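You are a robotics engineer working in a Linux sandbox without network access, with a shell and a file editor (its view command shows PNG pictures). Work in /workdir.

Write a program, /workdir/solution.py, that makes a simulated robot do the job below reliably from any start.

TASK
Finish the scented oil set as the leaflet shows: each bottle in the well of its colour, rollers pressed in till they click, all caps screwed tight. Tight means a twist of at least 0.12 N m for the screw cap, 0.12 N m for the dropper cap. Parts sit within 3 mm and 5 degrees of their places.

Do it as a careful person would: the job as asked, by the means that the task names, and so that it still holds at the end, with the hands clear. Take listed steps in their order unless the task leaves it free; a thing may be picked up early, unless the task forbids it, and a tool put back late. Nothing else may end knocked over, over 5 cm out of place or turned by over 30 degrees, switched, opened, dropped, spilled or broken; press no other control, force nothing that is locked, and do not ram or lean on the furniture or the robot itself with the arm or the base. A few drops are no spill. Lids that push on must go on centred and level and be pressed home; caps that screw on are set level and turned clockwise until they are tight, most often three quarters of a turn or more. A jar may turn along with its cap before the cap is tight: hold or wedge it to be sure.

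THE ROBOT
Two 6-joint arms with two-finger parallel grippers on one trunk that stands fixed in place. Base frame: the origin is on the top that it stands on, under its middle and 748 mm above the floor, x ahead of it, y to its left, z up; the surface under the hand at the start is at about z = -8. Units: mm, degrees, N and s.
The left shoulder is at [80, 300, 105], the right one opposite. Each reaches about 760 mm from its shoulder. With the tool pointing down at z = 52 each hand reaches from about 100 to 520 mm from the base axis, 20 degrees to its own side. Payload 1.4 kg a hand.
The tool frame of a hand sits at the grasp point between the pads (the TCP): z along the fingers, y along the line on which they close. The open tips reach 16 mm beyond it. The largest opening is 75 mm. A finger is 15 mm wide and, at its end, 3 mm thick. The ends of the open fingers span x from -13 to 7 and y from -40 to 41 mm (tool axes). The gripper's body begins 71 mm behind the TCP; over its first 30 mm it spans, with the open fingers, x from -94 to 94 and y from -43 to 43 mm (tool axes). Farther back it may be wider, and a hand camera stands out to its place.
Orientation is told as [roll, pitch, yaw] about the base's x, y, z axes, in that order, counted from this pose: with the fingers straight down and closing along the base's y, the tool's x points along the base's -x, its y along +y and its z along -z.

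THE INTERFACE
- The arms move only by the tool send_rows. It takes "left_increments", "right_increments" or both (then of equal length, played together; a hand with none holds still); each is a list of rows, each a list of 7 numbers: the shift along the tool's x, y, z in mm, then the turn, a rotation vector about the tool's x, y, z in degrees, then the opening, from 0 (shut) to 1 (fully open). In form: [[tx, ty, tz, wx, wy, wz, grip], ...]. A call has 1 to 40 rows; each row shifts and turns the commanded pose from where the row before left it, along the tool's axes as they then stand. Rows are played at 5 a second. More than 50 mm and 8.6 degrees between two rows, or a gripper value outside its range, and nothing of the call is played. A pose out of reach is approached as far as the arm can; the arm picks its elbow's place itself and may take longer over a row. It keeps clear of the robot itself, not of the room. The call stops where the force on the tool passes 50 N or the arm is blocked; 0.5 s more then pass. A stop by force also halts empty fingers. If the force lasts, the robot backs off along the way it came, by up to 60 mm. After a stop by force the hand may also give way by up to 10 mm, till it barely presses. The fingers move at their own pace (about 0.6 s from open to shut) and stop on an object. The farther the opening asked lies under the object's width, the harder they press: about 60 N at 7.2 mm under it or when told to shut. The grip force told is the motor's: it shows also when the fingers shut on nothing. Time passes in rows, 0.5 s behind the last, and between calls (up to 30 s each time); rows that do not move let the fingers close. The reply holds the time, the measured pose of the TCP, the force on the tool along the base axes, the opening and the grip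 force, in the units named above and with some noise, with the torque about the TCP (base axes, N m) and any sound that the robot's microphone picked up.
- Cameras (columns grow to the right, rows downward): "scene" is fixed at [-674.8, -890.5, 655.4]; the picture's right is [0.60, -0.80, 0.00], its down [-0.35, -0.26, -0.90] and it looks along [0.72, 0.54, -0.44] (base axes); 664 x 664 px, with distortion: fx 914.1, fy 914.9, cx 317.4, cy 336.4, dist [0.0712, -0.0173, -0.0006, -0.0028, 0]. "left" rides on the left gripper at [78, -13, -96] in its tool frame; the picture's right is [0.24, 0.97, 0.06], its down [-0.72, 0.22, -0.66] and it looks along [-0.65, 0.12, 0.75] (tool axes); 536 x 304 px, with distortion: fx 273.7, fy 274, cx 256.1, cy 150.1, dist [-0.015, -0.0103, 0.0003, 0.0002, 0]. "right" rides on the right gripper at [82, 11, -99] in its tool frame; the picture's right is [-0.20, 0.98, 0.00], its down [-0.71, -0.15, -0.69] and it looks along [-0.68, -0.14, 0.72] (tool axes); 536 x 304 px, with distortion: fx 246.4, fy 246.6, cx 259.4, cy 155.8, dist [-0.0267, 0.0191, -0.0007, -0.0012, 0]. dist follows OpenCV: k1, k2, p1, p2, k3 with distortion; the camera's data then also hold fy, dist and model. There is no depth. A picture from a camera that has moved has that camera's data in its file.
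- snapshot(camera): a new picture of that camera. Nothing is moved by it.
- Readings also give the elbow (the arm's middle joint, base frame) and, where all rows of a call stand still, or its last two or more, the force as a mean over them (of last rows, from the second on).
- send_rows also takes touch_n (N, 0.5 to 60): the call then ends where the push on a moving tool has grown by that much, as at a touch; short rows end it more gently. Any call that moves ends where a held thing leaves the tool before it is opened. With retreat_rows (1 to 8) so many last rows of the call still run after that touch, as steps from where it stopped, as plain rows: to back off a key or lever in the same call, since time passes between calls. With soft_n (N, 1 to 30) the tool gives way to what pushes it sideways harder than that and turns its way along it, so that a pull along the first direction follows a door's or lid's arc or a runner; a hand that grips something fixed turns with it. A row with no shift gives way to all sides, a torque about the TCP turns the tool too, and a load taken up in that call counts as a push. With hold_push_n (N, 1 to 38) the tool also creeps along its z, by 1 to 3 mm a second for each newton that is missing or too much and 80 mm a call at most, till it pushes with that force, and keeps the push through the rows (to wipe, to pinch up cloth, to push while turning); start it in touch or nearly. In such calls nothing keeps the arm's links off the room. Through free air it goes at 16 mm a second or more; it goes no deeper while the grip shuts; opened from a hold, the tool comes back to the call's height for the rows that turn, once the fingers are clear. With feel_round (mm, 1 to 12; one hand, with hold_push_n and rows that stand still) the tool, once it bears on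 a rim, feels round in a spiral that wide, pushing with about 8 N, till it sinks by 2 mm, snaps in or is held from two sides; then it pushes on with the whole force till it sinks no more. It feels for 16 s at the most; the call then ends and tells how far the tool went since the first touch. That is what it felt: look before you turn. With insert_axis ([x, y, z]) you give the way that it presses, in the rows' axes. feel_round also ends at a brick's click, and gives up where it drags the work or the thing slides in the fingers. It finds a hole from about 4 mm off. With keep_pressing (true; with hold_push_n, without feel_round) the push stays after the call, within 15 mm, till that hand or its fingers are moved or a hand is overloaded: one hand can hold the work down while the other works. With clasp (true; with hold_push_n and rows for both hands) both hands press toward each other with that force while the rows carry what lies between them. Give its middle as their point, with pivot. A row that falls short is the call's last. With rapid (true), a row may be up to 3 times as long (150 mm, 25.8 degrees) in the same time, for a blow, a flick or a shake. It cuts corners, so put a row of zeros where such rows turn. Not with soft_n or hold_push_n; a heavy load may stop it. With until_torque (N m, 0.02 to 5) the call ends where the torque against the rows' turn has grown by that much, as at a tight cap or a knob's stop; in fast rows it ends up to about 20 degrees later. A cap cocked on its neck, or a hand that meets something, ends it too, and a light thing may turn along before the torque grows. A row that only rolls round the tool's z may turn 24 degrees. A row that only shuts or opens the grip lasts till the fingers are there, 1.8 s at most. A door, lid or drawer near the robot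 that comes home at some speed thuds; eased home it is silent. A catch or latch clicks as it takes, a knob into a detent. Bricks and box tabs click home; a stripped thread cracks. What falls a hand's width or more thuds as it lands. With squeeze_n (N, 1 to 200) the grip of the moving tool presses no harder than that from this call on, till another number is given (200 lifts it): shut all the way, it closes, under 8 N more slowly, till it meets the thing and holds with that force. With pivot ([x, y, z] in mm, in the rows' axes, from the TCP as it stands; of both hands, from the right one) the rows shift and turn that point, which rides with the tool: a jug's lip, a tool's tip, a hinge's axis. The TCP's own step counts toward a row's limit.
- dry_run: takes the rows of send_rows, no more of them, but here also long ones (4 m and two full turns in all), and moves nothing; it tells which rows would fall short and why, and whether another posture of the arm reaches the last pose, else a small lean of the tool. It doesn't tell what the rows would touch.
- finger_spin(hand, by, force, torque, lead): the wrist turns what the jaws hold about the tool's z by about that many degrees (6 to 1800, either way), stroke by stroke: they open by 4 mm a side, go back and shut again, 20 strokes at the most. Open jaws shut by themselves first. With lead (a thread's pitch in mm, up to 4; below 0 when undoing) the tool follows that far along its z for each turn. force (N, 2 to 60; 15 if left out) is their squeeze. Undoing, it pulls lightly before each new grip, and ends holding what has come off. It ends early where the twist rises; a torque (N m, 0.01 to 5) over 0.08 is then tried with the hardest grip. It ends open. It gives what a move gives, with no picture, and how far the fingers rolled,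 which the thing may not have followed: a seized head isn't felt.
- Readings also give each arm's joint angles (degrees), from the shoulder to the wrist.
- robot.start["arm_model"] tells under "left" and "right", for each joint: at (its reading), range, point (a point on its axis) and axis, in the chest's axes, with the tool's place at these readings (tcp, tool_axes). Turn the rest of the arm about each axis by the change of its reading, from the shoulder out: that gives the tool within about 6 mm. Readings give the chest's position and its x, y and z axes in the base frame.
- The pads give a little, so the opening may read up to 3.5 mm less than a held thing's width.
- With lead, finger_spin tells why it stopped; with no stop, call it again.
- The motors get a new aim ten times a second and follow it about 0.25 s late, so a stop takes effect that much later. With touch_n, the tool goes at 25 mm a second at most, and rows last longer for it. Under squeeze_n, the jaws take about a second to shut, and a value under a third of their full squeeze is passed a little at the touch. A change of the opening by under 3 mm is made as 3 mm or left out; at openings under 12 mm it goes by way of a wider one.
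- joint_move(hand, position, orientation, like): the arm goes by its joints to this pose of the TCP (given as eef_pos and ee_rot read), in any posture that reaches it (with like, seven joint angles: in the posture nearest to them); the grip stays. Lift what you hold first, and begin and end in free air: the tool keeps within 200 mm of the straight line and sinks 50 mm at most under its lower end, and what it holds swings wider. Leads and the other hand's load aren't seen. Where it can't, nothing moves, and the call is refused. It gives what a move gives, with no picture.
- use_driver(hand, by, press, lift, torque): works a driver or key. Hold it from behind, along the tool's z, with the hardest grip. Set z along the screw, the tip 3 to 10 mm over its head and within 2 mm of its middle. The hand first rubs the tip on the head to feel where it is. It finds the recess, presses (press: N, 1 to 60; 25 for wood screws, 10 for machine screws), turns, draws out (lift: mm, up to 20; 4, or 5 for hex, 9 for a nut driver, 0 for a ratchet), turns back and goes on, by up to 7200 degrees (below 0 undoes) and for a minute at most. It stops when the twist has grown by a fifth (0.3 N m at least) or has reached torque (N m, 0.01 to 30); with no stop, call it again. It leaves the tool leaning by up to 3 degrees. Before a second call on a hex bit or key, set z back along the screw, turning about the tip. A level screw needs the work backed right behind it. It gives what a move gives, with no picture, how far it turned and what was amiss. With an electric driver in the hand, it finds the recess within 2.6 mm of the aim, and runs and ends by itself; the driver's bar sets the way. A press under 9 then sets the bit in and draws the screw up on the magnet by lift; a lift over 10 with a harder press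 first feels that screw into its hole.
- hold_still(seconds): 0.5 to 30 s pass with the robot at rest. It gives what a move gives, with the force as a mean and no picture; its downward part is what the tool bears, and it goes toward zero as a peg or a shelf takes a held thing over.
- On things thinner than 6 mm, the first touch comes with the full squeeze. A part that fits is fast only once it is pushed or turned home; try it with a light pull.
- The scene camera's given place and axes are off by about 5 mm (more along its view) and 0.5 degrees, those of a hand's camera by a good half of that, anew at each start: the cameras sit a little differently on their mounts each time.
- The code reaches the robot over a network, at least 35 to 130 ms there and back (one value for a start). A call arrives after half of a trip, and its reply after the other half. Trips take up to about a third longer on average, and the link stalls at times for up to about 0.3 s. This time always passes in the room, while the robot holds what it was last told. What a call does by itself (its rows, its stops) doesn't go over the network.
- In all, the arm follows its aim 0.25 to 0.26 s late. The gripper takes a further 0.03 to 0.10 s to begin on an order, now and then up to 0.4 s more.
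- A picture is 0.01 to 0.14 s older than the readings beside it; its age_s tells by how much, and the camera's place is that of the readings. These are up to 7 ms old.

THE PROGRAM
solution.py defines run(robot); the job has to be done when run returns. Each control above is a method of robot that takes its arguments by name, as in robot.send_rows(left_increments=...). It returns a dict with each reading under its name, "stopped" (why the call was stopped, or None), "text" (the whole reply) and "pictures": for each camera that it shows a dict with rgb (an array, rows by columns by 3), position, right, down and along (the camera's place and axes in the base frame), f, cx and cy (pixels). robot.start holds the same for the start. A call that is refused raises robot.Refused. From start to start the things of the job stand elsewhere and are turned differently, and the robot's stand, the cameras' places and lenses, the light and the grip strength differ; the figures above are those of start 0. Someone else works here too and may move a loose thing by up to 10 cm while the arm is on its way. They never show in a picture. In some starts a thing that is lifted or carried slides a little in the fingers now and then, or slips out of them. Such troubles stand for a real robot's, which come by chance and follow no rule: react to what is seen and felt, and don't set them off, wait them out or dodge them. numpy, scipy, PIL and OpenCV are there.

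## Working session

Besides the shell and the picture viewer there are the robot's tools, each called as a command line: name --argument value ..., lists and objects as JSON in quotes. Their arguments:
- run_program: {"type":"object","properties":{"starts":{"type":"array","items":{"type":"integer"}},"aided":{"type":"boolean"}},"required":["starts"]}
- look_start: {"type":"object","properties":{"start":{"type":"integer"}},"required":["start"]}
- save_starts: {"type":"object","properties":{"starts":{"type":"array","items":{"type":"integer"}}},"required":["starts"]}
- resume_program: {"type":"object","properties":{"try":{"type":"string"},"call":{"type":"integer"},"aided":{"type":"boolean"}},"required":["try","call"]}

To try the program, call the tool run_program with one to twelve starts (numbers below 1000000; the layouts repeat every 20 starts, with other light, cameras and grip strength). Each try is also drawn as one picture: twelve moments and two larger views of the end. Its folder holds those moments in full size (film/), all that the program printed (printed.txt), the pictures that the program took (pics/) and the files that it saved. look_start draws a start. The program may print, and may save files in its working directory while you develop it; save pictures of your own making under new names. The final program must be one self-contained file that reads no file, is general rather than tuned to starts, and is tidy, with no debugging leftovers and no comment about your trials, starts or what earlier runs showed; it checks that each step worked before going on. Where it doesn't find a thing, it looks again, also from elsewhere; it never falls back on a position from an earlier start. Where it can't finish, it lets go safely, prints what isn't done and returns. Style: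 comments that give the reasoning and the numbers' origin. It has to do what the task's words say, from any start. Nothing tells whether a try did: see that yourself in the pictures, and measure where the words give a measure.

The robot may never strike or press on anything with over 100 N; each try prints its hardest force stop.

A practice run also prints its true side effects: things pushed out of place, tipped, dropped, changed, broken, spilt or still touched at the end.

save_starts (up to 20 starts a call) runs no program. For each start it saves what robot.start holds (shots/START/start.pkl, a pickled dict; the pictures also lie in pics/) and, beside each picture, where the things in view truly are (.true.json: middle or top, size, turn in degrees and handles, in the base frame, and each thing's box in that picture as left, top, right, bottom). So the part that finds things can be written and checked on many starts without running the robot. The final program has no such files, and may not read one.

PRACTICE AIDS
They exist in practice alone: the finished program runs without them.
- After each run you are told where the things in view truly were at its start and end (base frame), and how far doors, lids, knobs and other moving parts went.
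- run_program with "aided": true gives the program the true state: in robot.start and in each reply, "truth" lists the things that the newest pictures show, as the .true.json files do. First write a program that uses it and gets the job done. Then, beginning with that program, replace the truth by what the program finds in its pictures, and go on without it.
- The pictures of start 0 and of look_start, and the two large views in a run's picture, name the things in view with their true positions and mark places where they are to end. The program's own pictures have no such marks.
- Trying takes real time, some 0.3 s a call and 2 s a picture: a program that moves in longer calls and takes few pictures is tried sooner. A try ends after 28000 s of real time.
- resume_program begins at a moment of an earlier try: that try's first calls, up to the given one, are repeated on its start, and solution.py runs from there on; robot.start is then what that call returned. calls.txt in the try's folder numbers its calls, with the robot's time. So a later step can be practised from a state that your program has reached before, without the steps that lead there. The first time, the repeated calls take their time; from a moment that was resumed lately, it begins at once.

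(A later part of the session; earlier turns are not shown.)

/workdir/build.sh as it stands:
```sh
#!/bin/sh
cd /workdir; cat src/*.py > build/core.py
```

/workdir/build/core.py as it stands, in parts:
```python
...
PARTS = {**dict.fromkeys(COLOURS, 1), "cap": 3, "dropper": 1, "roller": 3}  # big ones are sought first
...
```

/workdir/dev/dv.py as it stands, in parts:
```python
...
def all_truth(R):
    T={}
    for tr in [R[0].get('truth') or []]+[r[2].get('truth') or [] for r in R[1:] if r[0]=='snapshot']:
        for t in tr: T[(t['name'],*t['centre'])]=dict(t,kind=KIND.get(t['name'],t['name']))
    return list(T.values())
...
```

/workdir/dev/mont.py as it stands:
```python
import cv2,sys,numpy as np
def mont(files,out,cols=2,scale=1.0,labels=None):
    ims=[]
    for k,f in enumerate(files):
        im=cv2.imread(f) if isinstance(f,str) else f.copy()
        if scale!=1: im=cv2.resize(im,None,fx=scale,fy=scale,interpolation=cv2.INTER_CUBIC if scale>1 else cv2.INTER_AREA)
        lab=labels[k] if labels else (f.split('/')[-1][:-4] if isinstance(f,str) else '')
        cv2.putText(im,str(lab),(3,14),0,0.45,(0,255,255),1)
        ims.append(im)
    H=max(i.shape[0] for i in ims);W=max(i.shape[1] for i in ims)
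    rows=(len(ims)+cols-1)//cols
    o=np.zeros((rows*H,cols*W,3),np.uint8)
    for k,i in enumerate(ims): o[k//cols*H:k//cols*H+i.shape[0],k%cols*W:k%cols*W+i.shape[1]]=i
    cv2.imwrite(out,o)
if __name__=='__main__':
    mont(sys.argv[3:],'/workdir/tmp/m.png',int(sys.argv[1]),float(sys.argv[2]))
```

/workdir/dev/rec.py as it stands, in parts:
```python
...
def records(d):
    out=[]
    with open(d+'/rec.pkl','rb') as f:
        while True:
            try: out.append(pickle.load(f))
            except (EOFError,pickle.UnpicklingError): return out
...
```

```bash
cd /workdir && cat src/e_find.py
```

```text
# ----------------------------------------------------------------------------------------
# Finding things whose place isn't known yet.
# ----------------------------------------------------------------------------------------
CELL = 3.0  # mm, of the map of the table that the arms can reach
MAP = np.stack(np.meshgrid(np.arange(-90, 750, CELL), np.arange(-810, 810, CELL), [0.0],
                           indexing="ij"), -1)[:, :, 0]
# How things show on the map: their colour, its height over the table and its width.
LOOKS = {"table": ("white", 0, 0), "holder": ("warm", 16, 45), "roller": ("white", 8, 15),
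         "cap": ("warm", 12, 21), "dropper": ("black", 12, 21), **{name: (name, 30, 24) for name in COLOURS}}

# How far a resting thing's axis is from upright. A roller may tip onto its ball, a dropper onto its bulb.
TILTS = {"roller": (90, 134, 0), "cap": (90, 0, 180), "dropper": (90, 97), **dict.fromkeys(COLOURS, (90, 0))}


def on_map(values, points):
    cells = np.round((points - MAP[0, 0])[..., :2] / CELL).astype(int)
    return values[tuple(np.moveaxis(np.clip(cells, 0, np.subtract(values.shape, 1)), -1, 0))]


def from_above(view, image, height):
    """A picture laid flat on the map, as if all that it shows were at this height."""
    uv, inside = view.project(MAP + height * Z)
    return pixels_at(image, uv).astype(np.float32), inside


def peaks(score, count, apart):
    """The places of the map's best scores."""
    size = 2 * int(apart / CELL) + 1
    rows, columns = np.nonzero((score == cv2.dilate(score, np.ones((size, size)))) & (score > 0))
    order = np.argsort(-score[rows, columns])[:count]
    return [(score[cell], MAP[cell]) for cell in zip(rows[order], columns[order])]


def rigid(pose):
    return pose / np.append(norm(pose[:3, :3].T), 1)


def variants(kind, pose, yaws, sizes=(1.0,)):
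    """A pose turned about the vertical through the thing's middle, and resized."""
    here = shift(*apply(pose, MIDDLE[kind] * Z))
    return np.concatenate([here @ turn("z", yaws) @ inv(here) @ pose @ np.diag([size] * 3 + [1])
                           for size in sizes])


def find_rack(view):
    """The rack shows as four dark wells in a row, in wood, with its labels toward the robot."""
    level, inside = from_above(view, view.image.mean(2), RACK_TOP)
    wood = cv2.blur(from_above(view, view.colour("warm"), RACK_TOP)[0], (19, 19)) / 255
    around = cv2.morphologyEx(level, cv2.MORPH_CLOSE, np.ones((17, 17)))
    wells = cv2.blur(ramp(level / (around + 1e-3), 0.85, 0.6) * inside, (7, 7)) * ramp(wood, 0.2, 0.5)
    guesses = []
    for yaw, size in zip(*grid(np.arange(-60, 61, 3), np.arange(0.88, 1.15, 0.045))):
        pose = turn("z", yaw) @ np.diag([size] * 3 + [1])
        offsets = apply(pose, [(WELL_X, y, 0) for y, _ in WELLS])
        score = np.prod([np.roll(wells, -np.round(o[:2] / CELL).astype(int), (0, 1)) for o in offsets], 0)
        cell = np.unravel_index(score.argmax(), score.shape)
        guesses.append((score[cell], shift(*MAP[cell]) @ pose))
    score, pose = max(guesses, key=lambda guess: guess[0])
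    if score < 0.02:
        return None
    poses = variants("rack", pose, np.arange(-3, 3.1), np.arange(0.955, 1.05, 0.015))
    return match([view], SHAPES["rack"], poses, ROBOT_BASE, 8, 1.0, every=3)


def surface_points(views):
    """Points in space, from features that two pictures share."""
    sift, features, points = cv2.SIFT_create(500, contrastThreshold=0.02), [], []
    for view in views:
        keys, looks = sift.detectAndCompute(cv2.cvtColor(view.rgb, cv2.COLOR_RGB2GRAY), None)
        if len(keys) > 1:
            rays = view.rays(np.array([key.pt for key in keys]))
            free = ~hidden(view.eye, view.eye + 900 * rays, view.hands, 6)
            features.append((view.eye, rays[free], unit(looks[free])))
    for (a, rays_a, looks_a), (b, rays_b, looks_b) in itertools.combinations(features, 2):
        i, j = np.nonzero(looks_a @ looks_b.T > 0.93)
        normal = np.cross(rays_a[i], rays_b[j]) + 1e-9
        depth = np.sum(np.cross(b - a, rays_b[j]) * normal, 1) / norm(normal) ** 2
        meet = (np.abs(unit(normal) @ (b - a)) < 2.5) & (norm(normal) > 0.15) & (depth > 150) & (depth < 800)
        points.append(a + (depth[:, None] * rays_a[i])[meet])
    points = np.vstack(points)
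    points = points[(points[:, 0] > 150) & (points[:, 2] > 35) & (points[:, 2] < 330)]
    return points[KDTree(points).query_ball_point(points, 12, return_length=True) > 3]


def find_leaflet(views):
    """The leaflet is a board that leans away from the robot: the plane with the most features.
    Returns the bodies to keep off: the board with all under it, or none."""
    points, boards = surface_points(views), []
    for yaw, lean in zip(*grid(np.arange(-60, 61, 1.5), np.arange(15, 50, 1.5))):
        axes = turn("z", yaw) @ turn("y", lean)
        counts, levels = np.histogram(points @ axes[:3, 0], np.arange(100, 800, 3.0))
        counts = np.convolve(counts, [1, 2, 1], "same")
        boards.append((counts.max(), axes @ shift(levels[counts.argmax()] + 1.5)))
    count, pose = max(boards, key=lambda board: board[0])
    if count < 60:
        return []
    local = apply(inv(pose), points)
    along = np.sort(local[np.abs(local[:, 0]) < 5, 1])
    along = max(np.split(along, 1 + np.nonzero(np.diff(along) > 70)[0]), key=len)
    sides = np.percentile(along, [0.5, 99.5]) + [-40, 40]  # its margins are blank
    foot = -pose[2, 3] / pose[2, 2]
    face = apply(pose, np.stack(grid([-4], sides, [foot, foot + 360]), 1))
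    return [(Shape(Solid(np.vstack([face, face * [1, 1, 0]]))), np.eye(4))]


def table_maps(views, bodies, kinds):
    """How much each place looks like each kind of thing, on average over the pictures that
    show it with none of the bodies in the way. The steeper a picture sees it, the more it counts."""
    sums = np.zeros((len(kinds), *MAP.shape[:2], 2), np.float32)
    for view in views:
        columns, rows = (np.arange(1.5, size, 4) for size in view.size)
        rays = view.rays(np.stack(grid(rows, columns)[::-1], 1))
        ends = view.eye + rays * view.pose[2, 3] / np.maximum(-rays[:, 2:], 0.1)
        free = ~hidden(view.eye, ends, bodies, 1.5 + view.eye[2] / 150) & ~hidden(view.eye, ends, view.hands, 4)
        free = cv2.resize(free.reshape(len(rows), -1).astype(np.float32), view.size) > 0.95
        steep = unit(view.eye - MAP)[..., 2:] ** 4
        places = {height: view.project(MAP + height * Z) for height in {LOOKS[kind][1] for kind in kinds}}
        for total, kind in zip(sums, kinds):
            uv, inside = places[LOOKS[kind][1]]
            both = np.dstack([telltale(kind, view) * free, free]).astype(np.float32)
            total += steep * inside[..., None] * pixels_at(both, uv)
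    return dict(zip(kinds, sums[..., 0] / (sums[..., 1] + 0.05)))


def telltale(kind, view):
    fit = view.colour(LOOKS[kind][0]) / 255
    if kind == "table":
        return ndimage.binary_erosion((fit > 0.5) & (view.busy < 0.02), iterations=2, border_value=1)
    if kind == "roller":  # a crest of brightness, some mm wide, that falls off to every side
        size = 2.7 * view.focal[0] / view.eye[2]
        level = cv2.GaussianBlur(np.log(view.image.min(2) + 0.1), (0, 0), size)
        xx, yy, xy = (cv2.Sobel(level, -1, *order, scale=size ** 2 / 4) for order in ((2, 0), (0, 2), (1, 1)))
        bulge = -(xx + yy) / 2 - np.hypot((xx - yy) / 2, xy)
        return fit * ramp(bulge - 0.4 * size * np.hypot(*np.gradient(level)), 0.004, 0.03)
    return fit


def free_table(plain, rack, bodies):
    """Each place's distance from the end of the table's free part: from jars, wall and floor,
    which are wide patches that don't look plain and aren't explained by known bodies."""
    bare = plain > 0.45
    for shape, pose in bodies:
        bare |= shape.solids[0].gap(apply(inv(pose), MAP + Z)) < 25
    local = apply(inv(rack), MAP)
    bare |= (np.abs(local[..., 0]) < 140) & (np.abs(local[..., 1] + 110) < 290)  # round rack and holder
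    for hand in SIDE:
        bare |= norm((MAP - shoulder(hand))[..., :2]) < 125  # the arm can't see its own foot
    inside = ndimage.distance_transform_edt(ndimage.distance_transform_edt(~bare, CELL) < 42, CELL) > 49
    pieces = ndimage.label(inside)[0]
    inside = pieces == on_map(pieces, rack[:3, 3])
    return ndimage.distance_transform_edt(inside, CELL) - ndimage.distance_transform_edt(~inside, CELL) - 10


def set_down(kind, axes, yaws):
    """Poses with these axes, turned by the yaws, that touch the table with their middle over the origin."""
    pose = shift(*-axes[:3, 3]) @ axes @ shift(z=-MIDDLE[kind])
    return turn("z", yaws) @ shift(z=-apply(pose, SHAPES[kind].bounds.corners)[:, 2].min()) @ pose


def ground_of(kind, pose):
    """The point of the ground over which a thing rests."""
    lowest = apply(pose, SHAPES[kind].bounds.corners)[:, 2].min()
    return np.append(apply(pose, MIDDLE[kind] * Z)[:2], lowest.round(1))


def resting_poses(world, kind, ground, step):
    """The ways in which a thing can rest over a point of the ground. In a hole it may lean anyhow."""
    if kind == "holder":
        return world.sized(shift(*ground)) @ turn("z", np.arange(-60, 61, step / 4))
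    poses = []
    for tilt in np.linspace(0, 180, 9) if is_hole(ground) else TILTS[kind]:
        period = 360 if tilt % 180 else 90 if kind in COLOURS else 1
        poses.append(set_down(kind, turn("y", tilt), np.arange(0, period, step)))
    return world.sized(shift(*ground)) @ np.concatenate(poses)


def is_hole(ground):
    """The floors of wells and holes are the only ground between the table and 15 mm."""
    return 0 < ground[2] < 10


def perches(world, kind):
    """Ground off the table: the holes and the tops of rack and holder, and the arms' foot plates."""
    holes = {"dropper": [(0, TOWER_HOLE, TOWER_TOP - PIPETTE_LENGTH)],
             "roller": [(0, y, BAR_TOP - PLUG_LENGTH) for y in BAR_HOLES]}
    top = zip(*grid([-24, 0, 24], np.arange(-112, 114, 25), [RACK_TOP]))
    own = {"rack": [(WELL_X, y, WELL_FLOOR) for y, _ in WELLS] + list(top),
           "holder": holes.get(kind, []) + [(0, y, BAR_TOP) for y in range(-42, 90, 25)]}
    plates = [apply(pose, np.stack(grid([-28, 0, 28], [-94, -66, 66, 94], [15]), 1)) for _, pose in ROBOT_BASE[1:]]
    return np.vstack(plates + [apply(world.sized(world.pose(thing)), own[thing.kind])
                               for thing in world.known() if thing.kind in own])


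def shows_pale(views, mouth, half):
    """Whether something pale lies in a well. The brightest tenth of an empty well has at most 0.7
    of the brightness of the wood round it; with a roller in it, 1.2."""
    across, votes = np.arange(2.5 - half, half - 2.4), []
    patches = apply(mouth, np.stack(grid(across, across, [0]), 1)), apply(mouth, circle(1.42 * half + 2, 0))
    for view in sorted(views, key=lambda view: -unit(view.eye - mouth[:3, 3])[2])[:6]:
        inside, wood = (pixels_at(view.image, view.project(patch)[0])[view.shows(patch)] for patch in patches)
        if len(inside) > 0.7 * len(patches[0]) and len(wood) > 6:
            votes.append(np.percentile((inside / np.median(wood, 0)).max(1), 90))
    log("  pale", np.array(votes))  # DEV
    return np.sum(np.greater(votes, 0.85)) > len(votes) / 3


def stands_out(views, kind, found, bodies):
    """Print and edges can pass for a thing. But a true one differs from the ground that it hides,
    which other pictures show. A phantom does by a fifth, or by a half if it fits poorly."""
    shape, pose, ratios = SHAPES[kind], found.pose, [np.ones(10)]
    points = apply(pose, np.vstack(list(shape.spots.values())) * [0.6, 0.6, 1])
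    for view in views:
        table = view.eye + (points - view.eye) * view.eye[2] / (view.eye[2] - points[:, 2:])
        passages = [solid.passage(apply(inv(place), view.eye), apply(inv(place), table), 0)
                    for body, place in bodies for solid in body.solids]
        nearest = np.max([leaves.min(1) * (enters < leaves.min(1)) for enters, leaves in passages], 0)
        ground, own = table + nearest[:, None] * (view.eye - table), pixels_at(view.image, view.project(points)[0])
        seen = view.shows(points, bodies, 0)
        for other in views:
            both = seen & other.shows(ground, [(shape, pose)]) & other.shows(ground, bodies, -0.5)
            ratio = (own + 0.08) / (pixels_at(other.image, other.project(ground)[0]) + 0.08)
            ratios.append(np.maximum(ratio, 1 / ratio).max(1)[both])
    return found.score * (np.median(np.concatenate(ratios)) - 1) > 0.12


def is_real(world, views, kind, found):
    """Check what has been found off the table, where many edges fit by chance."""
    rack = world.sized(world.pose(next(thing for thing in world.known() if thing.kind == "rack")))
    for y, half in WELLS:
        mouth = rack @ shift(WELL_X, y, RACK_TOP)
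        foot = apply(inv(mouth), ground_of(kind, found.pose))
        if np.abs(foot[:2]).max() < half + 8 and foot[2] < -10 and shows_pale(views, mouth, half):
            return True
    return stands_out(views, kind, found, world.bodies())


def shaded_roller(eye, points, pose):
    """How bright a roller looks from the eye through each point, on a darker table and on a
    brighter one. Light comes from above, the steel ball and the ledge round the plug are darker,
    and the roller keeps light off the table."""
    ground = eye + (points - eye) * eye[2] / (eye[2] - points[..., 2:])
    level, nearest = np.array([0.8, 0.98])[:, None, None], np.zeros(points.shape[:-1])
    for radius, z in ((8.3, 5), (5, -4.5)):
        centre = apply(pose, z * Z)
        level = level * (1 - 0.6 * np.minimum(radius ** 2 * centre[2] / norm(ground - centre) ** 3, 1))
    for solid, (paleness, ledge) in zip(SHAPES["roller"].solids, ((1, 0), (1, 0.15), (0.8, 0))):
        enters, leaves = solid.passage(apply(inv(pose), eye), apply(inv(pose), ground), 0)
        faces = (paleness - ledge * (solid.planes[:, 2] < -0.9)) * (0.58 + 0.4 * solid.planes[:, :3] @ pose[2, :3])
        front = leaves.min(-1) > np.maximum(enters, nearest)
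        level[:, front], nearest[front] = faces[leaves.argmin(-1)[front]], leaves.min(-1)[front]
    return level


def match_shading(views, poses, bodies, reach, cell):
    """A roller is white on white, and its edges can be too faint to search by. So its shading
    is correlated with the pictures, which are laid flat at its height for that."""
    def detail(level, valid):
        both = np.dstack([np.log(level + 0.1) * valid, valid + 1e-6]).astype(np.float32)
        fine, coarse = (cv2.GaussianBlur(both, (0, 0), blur) for blur in (1.15, 5 / cell))
        return 0.2 * np.tanh(5 * (fine[..., 0] / fine[..., 1] - coarse[..., 0] / coarse[..., 1])) * valid

    def sums(patch, weights):
        return cv2.matchTemplate(patch.astype(np.float32), weights.astype(np.float32), cv2.TM_CCORR)

    centre, border = apply(poses[0], MIDDLE["roller"] * Z), round(reach / cell)
    half = round(21 / cell) + border
    plane = centre + cell * np.moveaxis(np.mgrid[-half:half + 1, -half:half + 1, :1], 0, -1)[:, :, 0]
    inner, middles = (plane[cut:-cut, cut:-cut] for cut in (border, half - border))
    scores = np.zeros((len(poses), 2, *middles.shape[:2]))
    for view in views:
        uv, free = view.project(plane)
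        free[free] = ~hidden(view.eye, (plane + 7 * unit(plane - view.eye))[free], bodies + view.hands, 2.5)
        patch = detail(pixels_at(view.image, uv).min(2), free)
        window = ramp(norm(np.cross(inner - centre, unit(view.eye - centre))), 20, 14)
        energy = sums(patch ** 2 + 0.01 ** 2, window)  # with a floor for the grain
        for both, pose in zip(scores, poses):
            for score, level in zip(both, shaded_roller(view.eye, inner, pose)):
                expected = detail(level, np.ones_like(window))
                own_energy = sums(0.85 + 0.15 * free, window * expected ** 2)
                score += sums(patch, window * expected) / np.sqrt(energy * own_energy) / len(views)
    scores *= room_at(middles, bodies) > 4
    best = np.unravel_index(scores.argmax(), scores.shape)
    return Match(max(scores[best], 0) ** 2, shift(*middles[best[2:]] - centre) @ poses[best[0]], 0, 0, 0)


def best_pose(views, kind, poses, bodies, reach, step, close=True):
    """Search by shifting the poses over the table, first coarsely and then finely."""
    if kind != "roller" or ground_of(kind, poses[0])[2] > 2:
        rough = match(views, SHAPES[kind], poses, bodies, reach, step, every=3)
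        return match(views, SHAPES[kind], variants(kind, rough.pose, np.arange(-8, 9, 2)), bodies, 3, 0.6)
    rough = match_shading(views, poses, bodies, reach, 0.75 * step)
    if not close:
        return rough
    fine = match(views, SHAPES[kind], variants(kind, rough.pose, np.arange(-9, 10, 3)), bodies, 3, 0.6)
    both = 1.45 * np.sqrt(rough.score * fine.score)  # scaled to score as other things do
    return (fine if fine.score > SEEN else rough)._replace(score=both)


def best_views(views, point, bodies, count):
    """The nearest and steepest pictures that show all round a point."""
    around = point + circle(11, 0, 4)

    def worth(view):
        return view.shows(around, bodies).mean() ** 2 * view.pose[2, 3] / norm(view.eye - point) ** 3

    ranked = sorted(zip(map(worth, views), range(len(views))), reverse=True)
    return [views[k] for value, k in ranked[:count] if value > 0]


def guesses(world, kind, views, count):
    """Where such a thing may be, apart from those that are known: the best guesses first."""
    bodies, (_, height, width) = world.bodies(), LOOKS[kind]
    likely = table_maps(views, bodies, [kind])[kind]
    spot, around = (cv2.GaussianBlur(likely, (0, 0), share * width / CELL) for share in (0.3, 0.9))
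    vacant = (room_at(MAP + height * Z, bodies) > 3) & (world.table > -2.3 * height)  # a tall thing smears the map
    vacant &= np.min([norm(MAP - shoulder(hand)) for hand in SIDE], 0) < 680
    (reach, step), found = (75, 3) if kind == "holder" else (0.45 * height + 4.5, 1.7), []
    for strength, seed in peaks((spot - around - 0.005) * vacant, count, width):
        poses = resting_poses(world, kind, seed, 30 if kind == "roller" else 12)
        shown_in = best_views(views, seed + (height + 6) * Z, bodies, 4)
        guess = best_pose(shown_in, kind, poses, bodies, reach, step, close=False)
        found.append((guess.score * strength ** 0.35, guess))
    return [guess for _, guess in sorted(found, key=lambda pair: -pair[0]) if guess.score > 0.15]


def guesses_off_table(world, kind, views):
    """The same for the few places off the table, where colour alone doesn't tell."""
    bodies, found = world.bodies(), []
    for ground in perches(world, kind):
        shown_in = best_views(views, ground + max(LOOKS[kind][1] + 6, 32 - ground[2]) * Z, bodies, 8)
        guess = best_pose(shown_in[:3], kind, resting_poses(world, kind, ground, 18), bodies, 14, 1.75)
        if guess.score > 0.7 * SEEN and is_real(world, shown_in, kind, guess):
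            found.append(guess)
    return sorted(found, key=lambda guess: -guess.score)
```

```bash
cd /workdir && cat src/k_job.py; cat dev/use; ls dev; ls runs/047_start286 | head -30
```

```text
# ----------------------------------------------------------------------------------------
# The job, in the leaflet's order: bottles, rollers, screw caps, dropper cap.
# ----------------------------------------------------------------------------------------
PARTS = {**dict.fromkeys(COLOURS, 1), "cap": 3, "dropper": 1, "roller": 3}  # big ones are sought first
# Heights over a bottle's foot at which a part first meets it, rests loosely, and is home.
HEIGHTS = {"roller": (76, 69.3, 68), "cap": (77.3, 63.3, 63.3 - THREAD), "dropper": (122, 67.8, 67.8 - THREAD)}
STUCK = {"bottle": 2.5, "roller": 6, "cap": 4, "dropper": 4}  # higher over its rest, a part is put in anew
IN_WELL = [0.35, 0.35, 0.1, 0.2, 0.2, 1.2]  # the play of a bottle in its well
TRIES = 14  # for each part, regrips included


class Job:
    def __init__(self, robot):
        self.rig = Rig(robot)
        self.world = self.rig.world
        self.troubles = (Setback, robot.Refused, ValueError)  # the last: from NaN joints, out of reach
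        self.todo = {"bottle": list(COLOURS), "roller": list(COLOURS[:3]),
                     "cap": list(COLOURS[:3]), "dropper": ["marigold"]}
        self.rack, self.wells, self.bottles = None, {}, {}
        self.loose = []  # the parts that aren't in place yet
        self.placed = {}  # the others, by step and colour
        self.carry, self.deliveries = None, 0  # the plan for what is in a hand, and the tries with that grip
        self.doubts = self.presses = 0  # since the last part was put in: unclear grips, and pushes on it

    def survey(self):
        world, (self.rack, views) = self.world, calibrate(self.rig)
        plain = table_maps(views, [], ["table"])["table"]
        world.fixtures += find_leaflet(views)
        world.table = free_table(plain, world.pose(self.rack), world.bodies())
        find_holder(world, views)
        self.wells = read_labels(world, self.rack, views)
        self.loose = [world.add(kind) for kind, count in PARTS.items() for _ in range(count)]
        self.bottles = {thing.kind: thing for thing in self.loose if thing.kind in COLOURS}
        self.persist(lambda: self.find_parts(views))
        world.table = free_table(plain, world.pose(self.rack), world.bodies())  # the parts explain more of it

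    def find_parts(self, views):
        """What isn't found now is sought again when its turn comes."""
        kinds = [[thing for thing in self.loose if thing.kind == kind] for kind in PARTS]
        if missing := [things for things in kinds if not find(self.rig, things, views, off_table=False)]:
            views = views + views_into_corners(self.rig)
        for things in missing:
            find(self.rig, things, views)
        return True

    def seat(self, step, colour):
        scale = self.world.scale
        if step == "bottle":
            return Seat(self.rack, shift(*scale * self.wells[colour]), scale * (RACK_TOP - WELL_FLOOR))
        meets, rests, _ = scale * np.array(HEIGHTS[step])
        return Seat(self.bottles[colour], shift(z=rests), meets - rests)

    def loosen(self, colour):
        """A bottle that has been touched may have shifted within its well's play."""
        self.world.put(self.bottles[colour], self.world.pose(self.bottles[colour]), IN_WELL)

    def in_the_way(self, colour):
        """The loose parts that lie in or over a bottle's well."""
        world, foot = self.world, seat_pose(self.world, self.seat("bottle", colour))[:3, 3]
        shaft = row_of_balls(foot + 8 * Z, foot + 60 * Z, world.scale * GRIP_PLACES[colour][0][3], 4)
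        return [thing for thing in world.known() if thing in self.loose and thing.kind != colour
                and gap_to_bodies(shaft[None], [(thing.shape, world.sized(world.pose(thing)))]) < 0]

    def seek(self, step, things):
        """Find what is needed next. A part that was lost over a seat may have dropped into it."""
        for thing in sorted(things, key=lambda thing: thing.last_seen is None):
            if thing.anchor is not None or thing.last_seen is None and any(
                    other.anchor is not None and other.kind == thing.kind for other in things):
                continue
            for colour in self.todo[step] if thing.last_seen is not None else []:
                near = norm((seat_pose(self.world, self.seat(step, colour))[:3, 3] - thing.last_seen)[:2]) < 30
                if near and thing.kind in (step, colour) and self.sight(thing, step, colour) is not None:
                    return self.place(thing, step, colour)
            find_again(self.rig, [thing])

    def take(self, step):
        """Pick up whichever part is easiest, or first what blocks a well."""
        rig = self.rig
        things = [thing for thing in self.loose if thing.kind == step or step == "bottle" and thing.kind in COLOURS]
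        self.seek(step, things)
        if any(thing not in self.loose for thing in things):
            return
        for thing in self.loose if step == "bottle" else []:  # another missing part may lie in a well
            if thing not in things and thing.anchor is None and (thing.last_seen is not None or rig.setbacks > 2):
                find_again(rig, [thing])
        rig.park_both()
        self.deliveries = 0
        for colour in self.todo["bottle"]:
            if blocking := self.in_the_way(colour):
                sunk = blocking[0].kind == "roller" and self.world.middle(blocking[0])[2] < RACK_TOP
                self.carry = None if sunk else plan_aside(rig, blocking)
                if not self.carry:
                    half = self.world.scale * dict(WELLS)[self.wells[colour][1]]
                    self.carry = dig_out(rig, blocking[0], self.seat("bottle", colour), half)
                    return
                break
        else:
            seats = {colour: self.seat(step, colour) for colour in self.todo[step]}
            options = [(thing, colour) for thing in things for colour in seats
                       if thing.anchor is not None and thing.kind in (step, colour)]
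            if not options:
                raise Setback(f"no {step} was found")
            self.carry = plan_carry(rig, options, seats, self.loose)
        pick_up(rig, self.carry.thing, self.carry.take)

    def place(self, thing, step, colour):
        self.loose.remove(thing)
        self.placed[step, colour] = thing
        self.doubts = self.presses = 0

    def deliver(self, step):
        """Take the held part to its place, or to where it can be gripped better."""
        rig, world, carry, thing = self.rig, self.world, self.carry, self.carry.thing
        self.deliveries += 1
        check_held(rig, thing, carry.take)
        if thing.kind not in COLOURS and (carry.colour or self.deliveries > 1) and not inspect(rig, thing):
            self.doubts += 1
            if self.doubts % 3:  # lay it down and grip it anew; but poor light may never show it better
                carry = carry._replace(colour=None)
        seats = {colour: self.seat(step, colour) for colour in self.todo[step]
                 if carry.colour and thing.kind in (step, colour) and self.deliveries <= 3}
        self.carry = carry._replace(spare=None)  # a second try goes elsewhere
        carry = plan_delivery(rig, carry, seats, seat_pose(world, self.seat(step, self.todo[step][0])))
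        rig.forget_sounds()
        seat = seats[carry.colour] if carry.colour else table_seat(world, self.rack, carry.spare)
        try:
            put_down(rig, thing, carry.give, seat)
        except Setback:
            if not (carry.colour and rig.heard("snap")):  # else it would take its bottle along
                raise
        self.carry = None
        if carry.colour:
            self.place(thing, step, carry.colour)
        let_go(rig, carry.give.hand)
        if not carry.colour:
            world.lose(thing)  # it may roll

    def sight(self, thing, step, colour):
        """Look for a part in its seat. Returns how high it is over where it rests loosely, or None."""
        world = self.world
        if step != "bottle":
            self.loosen(colour)
        seat, scores = self.seat(step, colour), []
        lowest = 0 if step == "bottle" else HEIGHTS[step][2] - HEIGHTS[step][1]
        world.put(thing, seat_pose(world, seat), [0.6, 0.6, 1 if step == "bottle" else 5, 0, 0, 1.5])
        for view in itertools.islice(views_round(self.rig, world.middle(thing) + 8 * Z, [180, 230, 290], 58), 4):
            if step != "bottle":
                track(world, view, seat.host)
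            scores.append(track(world, view, thing) or 0)
            if sum(score > SEEN for score in scores) >= 2 and height_over(world, thing, seat) > lowest - 3:
                self.rig.park_both()
                log("measure", step, colour, height_over(world, thing, seat))  # DEV
                return height_over(world, thing, seat)
        world.lose(thing)
        return None

    def measure(self, step, colour):
        thing = self.placed[step, colour]
        if (height := self.sight(thing, step, colour)) is not None:
            return height
        if step != "bottle":
            self.measure("bottle", colour)  # it may have gone with its bottle
        self.undo(step, colour)
        raise Lost(thing)

    def undo(self, step, colour):
        """Count a part as loose again. What is fast on a bottle goes with it, unseen."""
        self.loose.append(self.placed.pop((step, colour)))
        self.todo[step] += [colour] * (colour not in self.todo[step])
        for rider in HEIGHTS if step == "bottle" else []:
            if (rider, colour) in self.placed:
                self.world.lose(self.placed[rider, colour])

    def finish(self, step, colour):
        """Press or screw a part home, and make sure that it is."""
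        rig, thing = self.rig, self.placed[step, colour]
        height = self.measure(step, colour)
        aside = norm((self.world.pose(thing) - seat_pose(self.world, self.seat(step, colour)))[:2, 3])
        cocked = step == "roller" and (aside > 2.5 or self.presses >= 2)  # 2.5 mm: it leans by over 10 degrees
        if (height > STUCK[step] or cocked) and not rig.heard("snap"):
            self.undo(step, colour)
            raise Setback(f"the {step} ({colour}) hasn't gone down")
        if step == "roller" and not rig.heard("snap"):
            self.presses += 1
            press_in(rig, thing)
        if step in ("cap", "dropper"):
            depth = self.world.scale * THREAD
            screw_on(rig, thing, self.world.pose(thing)[2, 3] - height - depth)
            if self.measure(step, colour) > -0.45 * depth:
                raise Setback(f"the {colour} bottle's {step} is tight too high up")
        self.loosen(colour)
        self.todo[step].remove(colour)
        for rider, (_, _, home) in HEIGHTS.items():
            if (rider, colour) in self.placed and self.placed[rider, colour].anchor is None:
                pose = self.world.pose(self.bottles[colour]) @ shift(z=self.world.scale * home)
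                self.world.put(self.placed[rider, colour], pose, ON_BOTTLE)

    def recover(self, trouble, keep=True):
        """Take the hands out of the way. What has gone astray counts as lost; what is still held
        is kept for another try."""
        print(f"Setback: {trouble}")
        log("SETBACK", trouble)  # DEV
        rig, world, astray = self.rig, self.world, getattr(trouble, "thing", None)
        if self.carry:
            self.carry.thing.mishaps[self.carry.take.hand].append(rig.arms[self.carry.take.hand].q)
        if self.carry and (isinstance(trouble, Slipped) or not keep or not self.carry.thing.carrier):
            astray = self.carry.thing
        elif not self.carry:  # a thing that is being drawn from a well has no plan yet
            astray = astray or rig.load("left") or rig.load("right")
        if astray in self.loose:
            world.lose(astray)
            self.carry = None
        elif astray in self.bottles.values() and astray.kind not in self.todo["bottle"]:
            self.todo["bottle"].append(astray.kind)
        # The hand that only watched goes first, as it stands in the other's way.
        for hand in sorted(SIDE, key=lambda hand: rig.arms[hand].at_work):
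            with contextlib.suppress(*self.troubles):
                if self.carry and rig.load(hand):
                    relax(rig, hand)
                    rig.lift(hand, np.clip(175 - world.tool(hand)[2, 3], 0, 70))
                    continue
                if rig.arms[hand].at_work:
                    let_go(rig, hand)
                rig.park(hand)

    def advance(self):
        """Do the next thing that is due. Returns whether that has finished a part."""
        step = next(step for step, colours in self.todo.items() if colours)
        colour = next((colour for colour in self.todo[step] if (step, colour) in self.placed), None)
        checkpoint(self, "JOB " + step)  # DEV
        if colour and not self.carry:
            self.finish(step, colour)
            return True
        if not self.carry:
            self.take(step)
        if self.carry:
            self.deliver(step)
        return False

    def persist(self, attempt):
        """Repeat an attempt till it says that it is done."""
        self.rig.setbacks = 0
        for _ in range(TRIES):
            try:
                if attempt():
                    return
            except self.troubles as trouble:
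                self.rig.setbacks += 1
                self.recover(trouble)
        raise Setback("too many tries")

    def work(self):
        if self.rack is None:  # DEV
            self.survey()
        while any(self.todo.values()):
            self.persist(self.advance)
        self.rig.park_both()


def run(robot):
    job = Job(robot)
    try:
        job.work()
    except job.troubles as trouble:
        job.recover(trouble, keep=False)
    left = [f"{step} ({colour})" for step, colours in job.todo.items() for colour in colours]
    print("Not done: " + ", ".join(left) if left else "The set is finished.")
#!/bin/sh
# use [CK [UNTIL]]
cd /workdir; ./build.sh; cp tmp/s_full.py solution.py
[ -n "$1" ] && sed -i "s|^CK=None|CK='$1.pkl'|" solution.py
[ -n "$2" ] && sed -i "s|^UNTIL=None|UNTIL='$2'|" solution.py
exit 0
__pycache__
cl
dv.py
ed.py
ends
ex.py
final
go.py
ident.py
ins
kin.py
lg
lg2
mont.py
plansim.py
rec.py
rollset.py
sb
sfm.py
sm
tr
use
calls.txt
ck1041.pkl
ck1146.pkl
ck1173.pkl
ck1244.pkl
ck1360.pkl
ck1384.pkl
ck1452.pkl
ck1569.pkl
ck238.pkl
ck332.pkl
ck379.pkl
ck387.pkl
ck423.pkl
ck431.pkl
ck470.pkl
ck478.pkl
ck518.pkl
ck526.pkl
ck575.pkl
ck606.pkl
ck657.pkl
ck692.pkl
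ck723.pkl
ck775.pkl
ck809.pkl
ck854.pkl
ck968.pkl
core_used.txt
film
```

```bash
cd /workdir && cat tmp/s_full.py; cat dev/rec.py | head -80; cat tmp/qs.py; ls runs/047_start286 | tail -8; du -sh runs; ls runs | cut -d_ -f1 | uniq -c | tail -22 | tr '\n' ' '; nproc
```

```text
import sys;sys.path[:0]=['/workdir/build','/workdir/dev']
from go import *
CK=None
UNTIL=None
def run(robot):
    t=time.time();core.print=lambda *a:core.log('PRINT',*a)
    if CK: r,job=begin(robot,'/workdir/runs/'+CK)
    else: r=begin(robot);job=Job(r)
    job.troubles=(Setback,);ck,lg,S=core.checkpoint,core.log,[]
    def checkpoint(o,l):
        ck(o,l)
        if r.n>2800 or len(S)>12 or UNTIL and UNTIL in l: raise End('cut')
    def log(*a):
        lg(*a)
        if a[0]=='SETBACK': S.append(str(a[1]))
    core.checkpoint,core.log=checkpoint,log
    try: job.work()
    except (Setback,End) as e: print(e)
    ck(job,'END');print({k:v for k,v in job.todo.items() if v},round(time.time()-t))
"""Recorder / replayer for development."""
import os
os.environ.setdefault('OPENBLAS_NUM_THREADS','1')
import pickle,time,shutil,cv2,numpy as np
class Rec:
    def __init__(s,robot):
        s.r=robot;s.Refused=robot.Refused;s.start=robot.start;s.f=open('rec.pkl','wb');s.n=0;s.truth=robot.start.get('truth');s.wait=0
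        pickle.dump(robot.start,s.f)
    def __getattr__(s,name):
        if name.startswith('_'): raise AttributeError(name)
        def call(**k):
            t=time.time()
            try: r=getattr(s.r,name)(**k)
            except s.Refused as e:
                s.n+=1;pickle.dump((name,k,str(e)),s.f);s.f.flush();raise
            s.wait+=time.time()-t;s.n+=1;o=dict(r)
            if r.get('pictures'): o['pictures']={c:{a:b for a,b in p.items() if a!='rgb'} for c,p in r['pictures'].items()};s.truth=r.get('truth')
            else: o.pop('truth',None)
            pickle.dump((name,k,o),s.f);s.f.flush();return r
        return call
    def __getstate__(s): return {'n':s.n}
def records(d):
    out=[]
    with open(d+'/rec.pkl','rb') as f:
        while True:
            try: out.append(pickle.load(f))
            except (EOFError,pickle.UnpicklingError): return out
def rgb(r,n):
    if not hasattr(r,'__dict__') or 'files' not in r.__dict__:
        import glob
        F=sorted((int(os.path.basename(f).split('_')[0]),f) for f in glob.glob(r.d+'/pics/*.png'));N=[i for i,x in enumerate(r.R) if i and x[0]=='snapshot']
        F=[f for k,f in F if k>0];r.files=dict(zip(N,F[max(0,len(F)-len(N)):]))
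    return cv2.imread(r.files[n])[:,:,::-1].copy()
class End(BaseException): pass
class Replay:
    class Refused(Exception): pass
    def __init__(s,d,stop=10**9,strict=True):
        s.d=d;s.R=records(d);s.start=s.R[0];s.n=0;s.stop=stop;s.truth=s.start.get('truth');s.strict=strict;s.wait=0
    def __getattr__(s,name):
        if name.startswith('_'): raise AttributeError(name)
        def call(**k):
            if s.n+1>=len(s.R) or s.n>=s.stop: raise End('end')
            s.n+=1;nm,k0,r=s.R[s.n]
            if nm!=name or set(k)!=set(k0) or k.get('camera')!=k0.get('camera'): raise End(f'diverged at {s.n}: {name} vs {nm}')
            if isinstance(r,str): raise s.Refused(r)
            r=dict(r)
            if r.get('pictures'): r['pictures']={c:{**p,'rgb':rgb(s,s.n)} for c,p in r['pictures'].items()};s.truth=r.get('truth')
            return r
        return call
    def __getstate__(s): return {'n':s.n}
import sys;sys.path[:0]=['/workdir/build','/workdir/dev']
from dv import *
import re
H=collections.Counter();fin=[]
for d in sorted(glob.glob('/workdir/runs/'+sys.argv[1]+'_start*')):
    try: R=Run(d)
    except Exception: continue
    reps=[r[2] for r in R.R[1:] if isinstance(r[2],dict)]
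    h=collections.Counter(re.sub(r'[\d.]+','#',str(r.get('heard')))[:50] for r in reps if r.get('heard'));H+=h
    F=max(norm(r[s+'_force']) for r in reps for s in SIDE if s+'_force' in r)
    S=[l.split() for l in R.log if re.match(r'\d+ +(stroke|measure)',l)]
    e=[(round(float(a[2])+float(a[3])),[x.strip('[]') for x in a[-2:]]) for a,b in zip(S,S[1:]) if a[1]=='stroke' and b[1]=='measure' and b[2] in('cap','dropper') and a[3] not in SIDE]
    print(d[-11:],'Fmax',round(F),e)
print(H)
film
film.png
log.txt
pics
printed.txt
rec.pkl
solution.py
views.pkl
14G	runs
      1 027       6 028       1 029       6 030       1 031       1 032       6 033       2 034       6 035       4 036       8 037       8 038       8 039       1 040       1 041      10 042      10 043      12 044       1 045       1 046      12 047      10 048 2
```

```bash
cd /workdir && cat dev/dv.py | head -70; cat dev/go.py | head -50; for r in 037 038 039 042 043 044 047; do echo $r $(ls -d runs/${r}_* | sed 's/.*start//' | tr '\n' ' ') $(ls runs/${r}_*/ck*.pkl 2>/dev/null | wc -l) $(ls runs/${r}_*/pics/*.png 2>/dev/null| wc -l); done; df -h . | tail -1
```

```text
import os
os.environ.setdefault('OPENBLAS_NUM_THREADS','1')
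import sys;sys.path[:0]=['/workdir/build','/workdir/dev']
import core,pickle,json,time,glob
from core import *
from mont import mont
np.set_printoptions(precision=2,suppress=True,linewidth=200)
class DimWorld(World):
    """World whose state also holds model dimensions."""
    def setup(s,keys,mean,cov):
        s.keys=keys;s.ds=s.reserve(np.array(mean),np.ones(len(keys)));s.cov[np.ix_(s.ds,s.ds)]=cov
        s.alt=alt(tuple(keys));s.d0=np.array([core.D[k] for k in keys],float)
    def edge_rows(s,view,shape,pose,others,change,reach,found_at):
        J,off,clear=super().edge_rows(view,shape,pose,others,change,reach,found_at)
        kind=[k for k,v in SHAPES.items() if v is shape]
        if len(off) and kind:
            shown,moves,_,_=s.last;eye=apply(inv(pose),view.pose[:3,3]);e0=shape.edges(eye)[0];R=(inv(view.pose)@pose)[:3,:3]
            for i,sh in zip(s.ds,s.alt):
                e1=sh[kind[0]].edges(eye)[0]
                if e1.shape==e0.shape: J[:,i]=np.sum(((e1-e0)[shown,:3]/1e-4)@R.T*moves,1)
            off=off-J[:,s.ds]@(s.x[s.ds]-s.d0)
        return J,off,clear
_alt={}
def alt(keys):
    k=(keys,tuple(core.D.values()))
    if k not in _alt: _alt[k]=[all_shapes({**core.D,n:core.D[n]+1e-4}) for n in keys]
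    return _alt[k]
def setD(d):
    core.D.update(d);SHAPES.update(all_shapes(core.D))
def overlay(w,view,bodies=None,s=2,crop=None):
    im=cv2.resize(view.rgb[:,:,::-1],None,fx=s,fy=s,interpolation=cv2.INTER_CUBIC)
    allb=w.bodies()+view.hands
    for b in (bodies or allb):
        e,sh=visible_edges(view,b[0],b[1],[o for o in allb if not(o[0] is b[0] and np.allclose(o[1],b[1]))])
        for u in view.project(apply(b[1],e[sh,:3]))[0]:
            cv2.circle(im,tuple(np.round((u+0.5)*s-0.5).astype(int).tolist()),0,(0,0,255) if s<3 else (0,255,0),1)
    if crop is not None:
        u=(view.project(np.array(crop[0],float))[0]+0.5)*s;im=cv2.getRectSubPix(im,(crop[1],crop[1]),(round(u[0])+.5,round(u[1])+.5))
    return im
def postures(r,cmd=None):
    o={}
    for h in SIDE:
        q=joints_for(h,read_tool(r,h));o[h]=Posture(q,np.zeros(6) if cmd is None else np.sign(joints_for(h,cmd[h])-q),r[h+'_grip_width'])
    return o
from rec import *
import traceback
def replay(d,fn,stop=10**9):
    """Runs fn(robot) on a record; returns its result (or None) and the locals of all frames at the exception."""
    r=Replay(d,stop)
    try: return fn(r),{},r
    except BaseException as e:
        tb=e.__traceback__;L={}
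        while tb: L[tb.tb_frame.f_code.co_name]=tb.tb_frame.f_locals;tb=tb.tb_next
        if not isinstance(e,(End,Setback)): traceback.print_exc(-3)
        print('replay ended at',r.n,repr(e));return None,L,r
def parts(rig,hand,q,width=None,without=(),load=None):
    other=rig.arms[OTHER[hand]];q=np.atleast_2d(q)
    near,fore,far=rig.arm_balls(hand,q,rig.arms[hand].width if width is None else width,load);outer=np.concatenate([fore,far],-2)
    theirs=np.vstack(rig.arm_balls(other.hand,other.q,other.width))
    return dict(bodies=gap_to_bodies(outer,rig.world.bodies([*without,load])),table=(outer[...,2]-outer[...,3]).min(-1),own=gap_between(far,near),other=gap_between(np.concatenate([near,outer],-2),theirs))
KIND={'lavender oil bottle':'lavender','rose oil bottle':'rose','mint oil bottle':'mint','marigold oil bottle':'marigold','screw cap':'cap','roller insert':'roller','dropper cap':'dropper'}
def all_truth(R):
    T={}
    for tr in [R[0].get('truth') or []]+[r[2].get('truth') or [] for r in R[1:] if r[0]=='snapshot']:
        for t in tr: T[(t['name'],*t['centre'])]=dict(t,kind=KIND.get(t['name'],t['name']))
    return list(T.values())
def load(s): return pickle.load(open(f'/workdir/cache/{s}.pkl','rb'))
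def mosaic(w,views,h=0):
    acc=0
    for v in views:
"""Dev wrapper: recording, log file, checkpoints."""
import sys;sys.path[:0]=['/workdir/build','/workdir/dev']
from dv import *
import core
def begin(robot,ck=None):
    r=robot if isinstance(robot,Replay) else Rec(robot);t0=time.time();live=isinstance(r,Rec)
    f=open('log.txt' if live else '/workdir/tmp/log.txt','w')
    if live: shutil.copy('/workdir/build/core.py','core_used.txt')
    def log(*a): print(r.n,*[round(float(x),2) if isinstance(x,(float,np.floating)) else x for x in a],file=f,flush=True)
    def checkpoint(obj,label=''):
        log('CHECKPOINT',label,'real',round(time.time()-t0),'cpu',round(time.process_time()))
        if live: pickle.dump(obj,open(f'ck{r.n}.pkl','wb'))
    core.log,core.checkpoint=log,checkpoint
    if ck is None: return r
    job=pickle.load(open(ck,'rb'));rig=job.rig if hasattr(job,'rig') else job
    rig.robot=r
    for a in rig.arms.values():
        a.robot=r
        for k,v in dict(barred=[np.full(6,999.)],at_work=False,free_droop=a.droop).items(): a.__dict__.setdefault(k,v)
        if not hasattr(a,'lead_cov'): a.aim_known=True;a.friction=FRICTION.copy();a.lead_cov=np.diag([.09]*6+[.0016]*6);a.sounds=''
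    rig.__dict__.setdefault('setbacks',0);rig.__dict__.setdefault('vain',collections.defaultdict(list));job.__dict__.setdefault('carry',None);job.__dict__.setdefault('doubts',0);job.__dict__.setdefault('presses',0)
    for t in rig.world.things: t.__dict__.setdefault('mishaps',{h:[] for h in SIDE})
    if live: open('from.txt','w').write(ck)
    return r,job
_look=Rig.look
def look(s,hand):
    v=_look(s,hand);v.n=s.robot.n;flush(s);s.__dict__['_v']=None;PEND[:]=[v,s.world];return v
PEND=[]
def flush(s=None):
    pass
def save_view(w,v):
    if os.path.exists('rec.pkl'):
        with open('views.pkl','ab') as f: pickle.dump((v.n,{k:x for k,x in v.__dict__.items() if k not in('rgb','edge_maps','tints')},[(t.kind,w.sized(w.pose(t)),t.carrier) for t in w.known()]),f)
_enter=World.enter
def enter(w,v):
    _enter(w,v)
    if hasattr(v,'n'): save_view(w,v)
def look(s,hand):
    v=_look(s,hand);v.n=s.robot.n;save_view(s.world,v);return v
Rig.look=look;World.enter=enter
037 40 41 43 46 47 49 52 58 199 2466
038 61 63 64 67 70 72 75 78 199 2191
039 62 64 65 68 71 72 73 74 221 2386
042 100 101 102 103 104 105 106 107 108 109 0 2806
043 110 111 112 113 114 115 116 117 118 119 0 2733
044 221 222 224 225 226 228 229 231 232 233 237 238 339 3502
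047 241 242 245 246 251 252 254 258 259 266 272 286 341 3508
/dev/vda        252G   17G   65G  21% /
```

```bash
cd /workdir && ./build.sh && cat > tmp/jars.py <<'E'
import sys;sys.path[:0]=['/workdir/build','/workdir/dev']
from dv import *
import re
L={}
ds=sorted(d for r in('037','038','039','044','047') for d in glob.glob(f'/workdir/runs/{r}_start*'))
for d in ds:
    n=int(d.split('start')[-1])%20
    R=records(d)
    for t in all_truth(R):
        if t['kind'] not in PARTS: L.setdefault(n,{}).setdefault(t['name'],[]).append((d[-12:],t['centre'],t['size'],t['yaw']))
pickle.dump(L,open('/workdir/tmp/others.pkl','wb'))
for n in sorted(L):
    print(n,{k:sorted({tuple(int(c) for c in x[1][:2]) for x in v}) for k,v in L[n].items() if 'jar' in k})
print({k for v in L.values() for k in v})
E
python3 tmp/jars.py 2>&1 | cut -c1-330
```

```text
0 {'camomile jar': [(712, 309)], 'mint jar': [(559, -597)], 'lavender jar': [(423, -712)]}
1 {'mint jar': [(650, -415)], 'camomile jar': [(681, 474)], 'lavender jar': [(676, -553)]}
2 {'lavender jar': [(594, -385)], 'mint jar': [(665, -238)], 'camomile jar': [(717, 688)], 'rose petal jar': [(634, -727)], 'elderflower jar': [(615, -831)]}
3 {'mint jar': [(686, -288)], 'lavender jar': [(642, -456)], 'camomile jar': [(668, 591)]}
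4 {'mint jar': [(630, -487)], 'camomile jar': [(693, 372)], 'lavender jar': [(574, -637)]}
5 {'camomile jar': [(568, 393)], 'mint jar': [(606, -473)], 'lavender jar': [(544, -624)]}
6 {'camomile jar': [(656, 333)], 'mint jar': [(618, -542)], 'lavender jar': [(644, -666)], 'soap flake jar': [(737, 726)]}
7 {'lavender jar': [(673, -317)], 'mint jar': [(754, -205)], 'camomile jar': [(550, 680)]}
8 {'camomile jar': [(525, 570)], 'mint jar': [(716, -278)], 'lavender jar': [(711, -460)], 'rose petal jar': [(850, -779)], 'elderflower jar': [(866, -884)]}
9 {'mint jar': [(604, -403)], 'lavender jar': [(620, -561)], 'camomile jar': [(810, 525)], 'rose petal jar': [(566, -889)], 'elderflower jar': [(540, -991)]}
10 {'lavender jar': [(618, -433)], 'mint jar': [(703, -341)], 'camomile jar': [(672, 576)]}
11 {'lavender jar': [(723, -386)], 'camomile jar': [(562, 633)], 'mint jar': [(779, -274)]}
12 {'lavender jar': [(638, -215)], 'mint jar': [(619, -106)], 'camomile jar': [(596, 835)], 'rose petal jar': [(701, -579)]}
13 {'lavender jar': [(703, -386)], 'mint jar': [(724, -228)], 'camomile jar': [(465, 707)]}
14 {'mint jar': [(682, -427)], 'lavender jar': [(629, -581)], 'camomile jar': [(666, 503)], 'rose petal jar': [(623, -902)], 'elderflower jar': [(608, -1007)]}
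15 {'mint jar': [(705, -320)], 'camomile jar': [(554, 578)], 'lavender jar': [(751, -488)], 'rose petal jar': [(853, -806)]}
17 {'mint jar': [(576, -442)], 'lavender jar': [(622, -605)], 'camomile jar': [(755, 491)]}
18 {'mint jar': [(601, -281)], 'lavender jar': [(598, -420)], 'camomile jar': [(746, 617)], 'rose petal jar': [(527, -791)], 'elderflower jar': [(504, -894)]}
19 {'camomile jar': [(499, 584)], 'mint jar': [(747, -303)], 'lavender jar': [(768, -493)]}
{'copper column', 'mint jar', 'copper helmet', 'camomile jar', 'soap flake jar', 'lavender jar', 'elderflower jar', 'rose petal jar', 'short divider', 'leaflet'}
```

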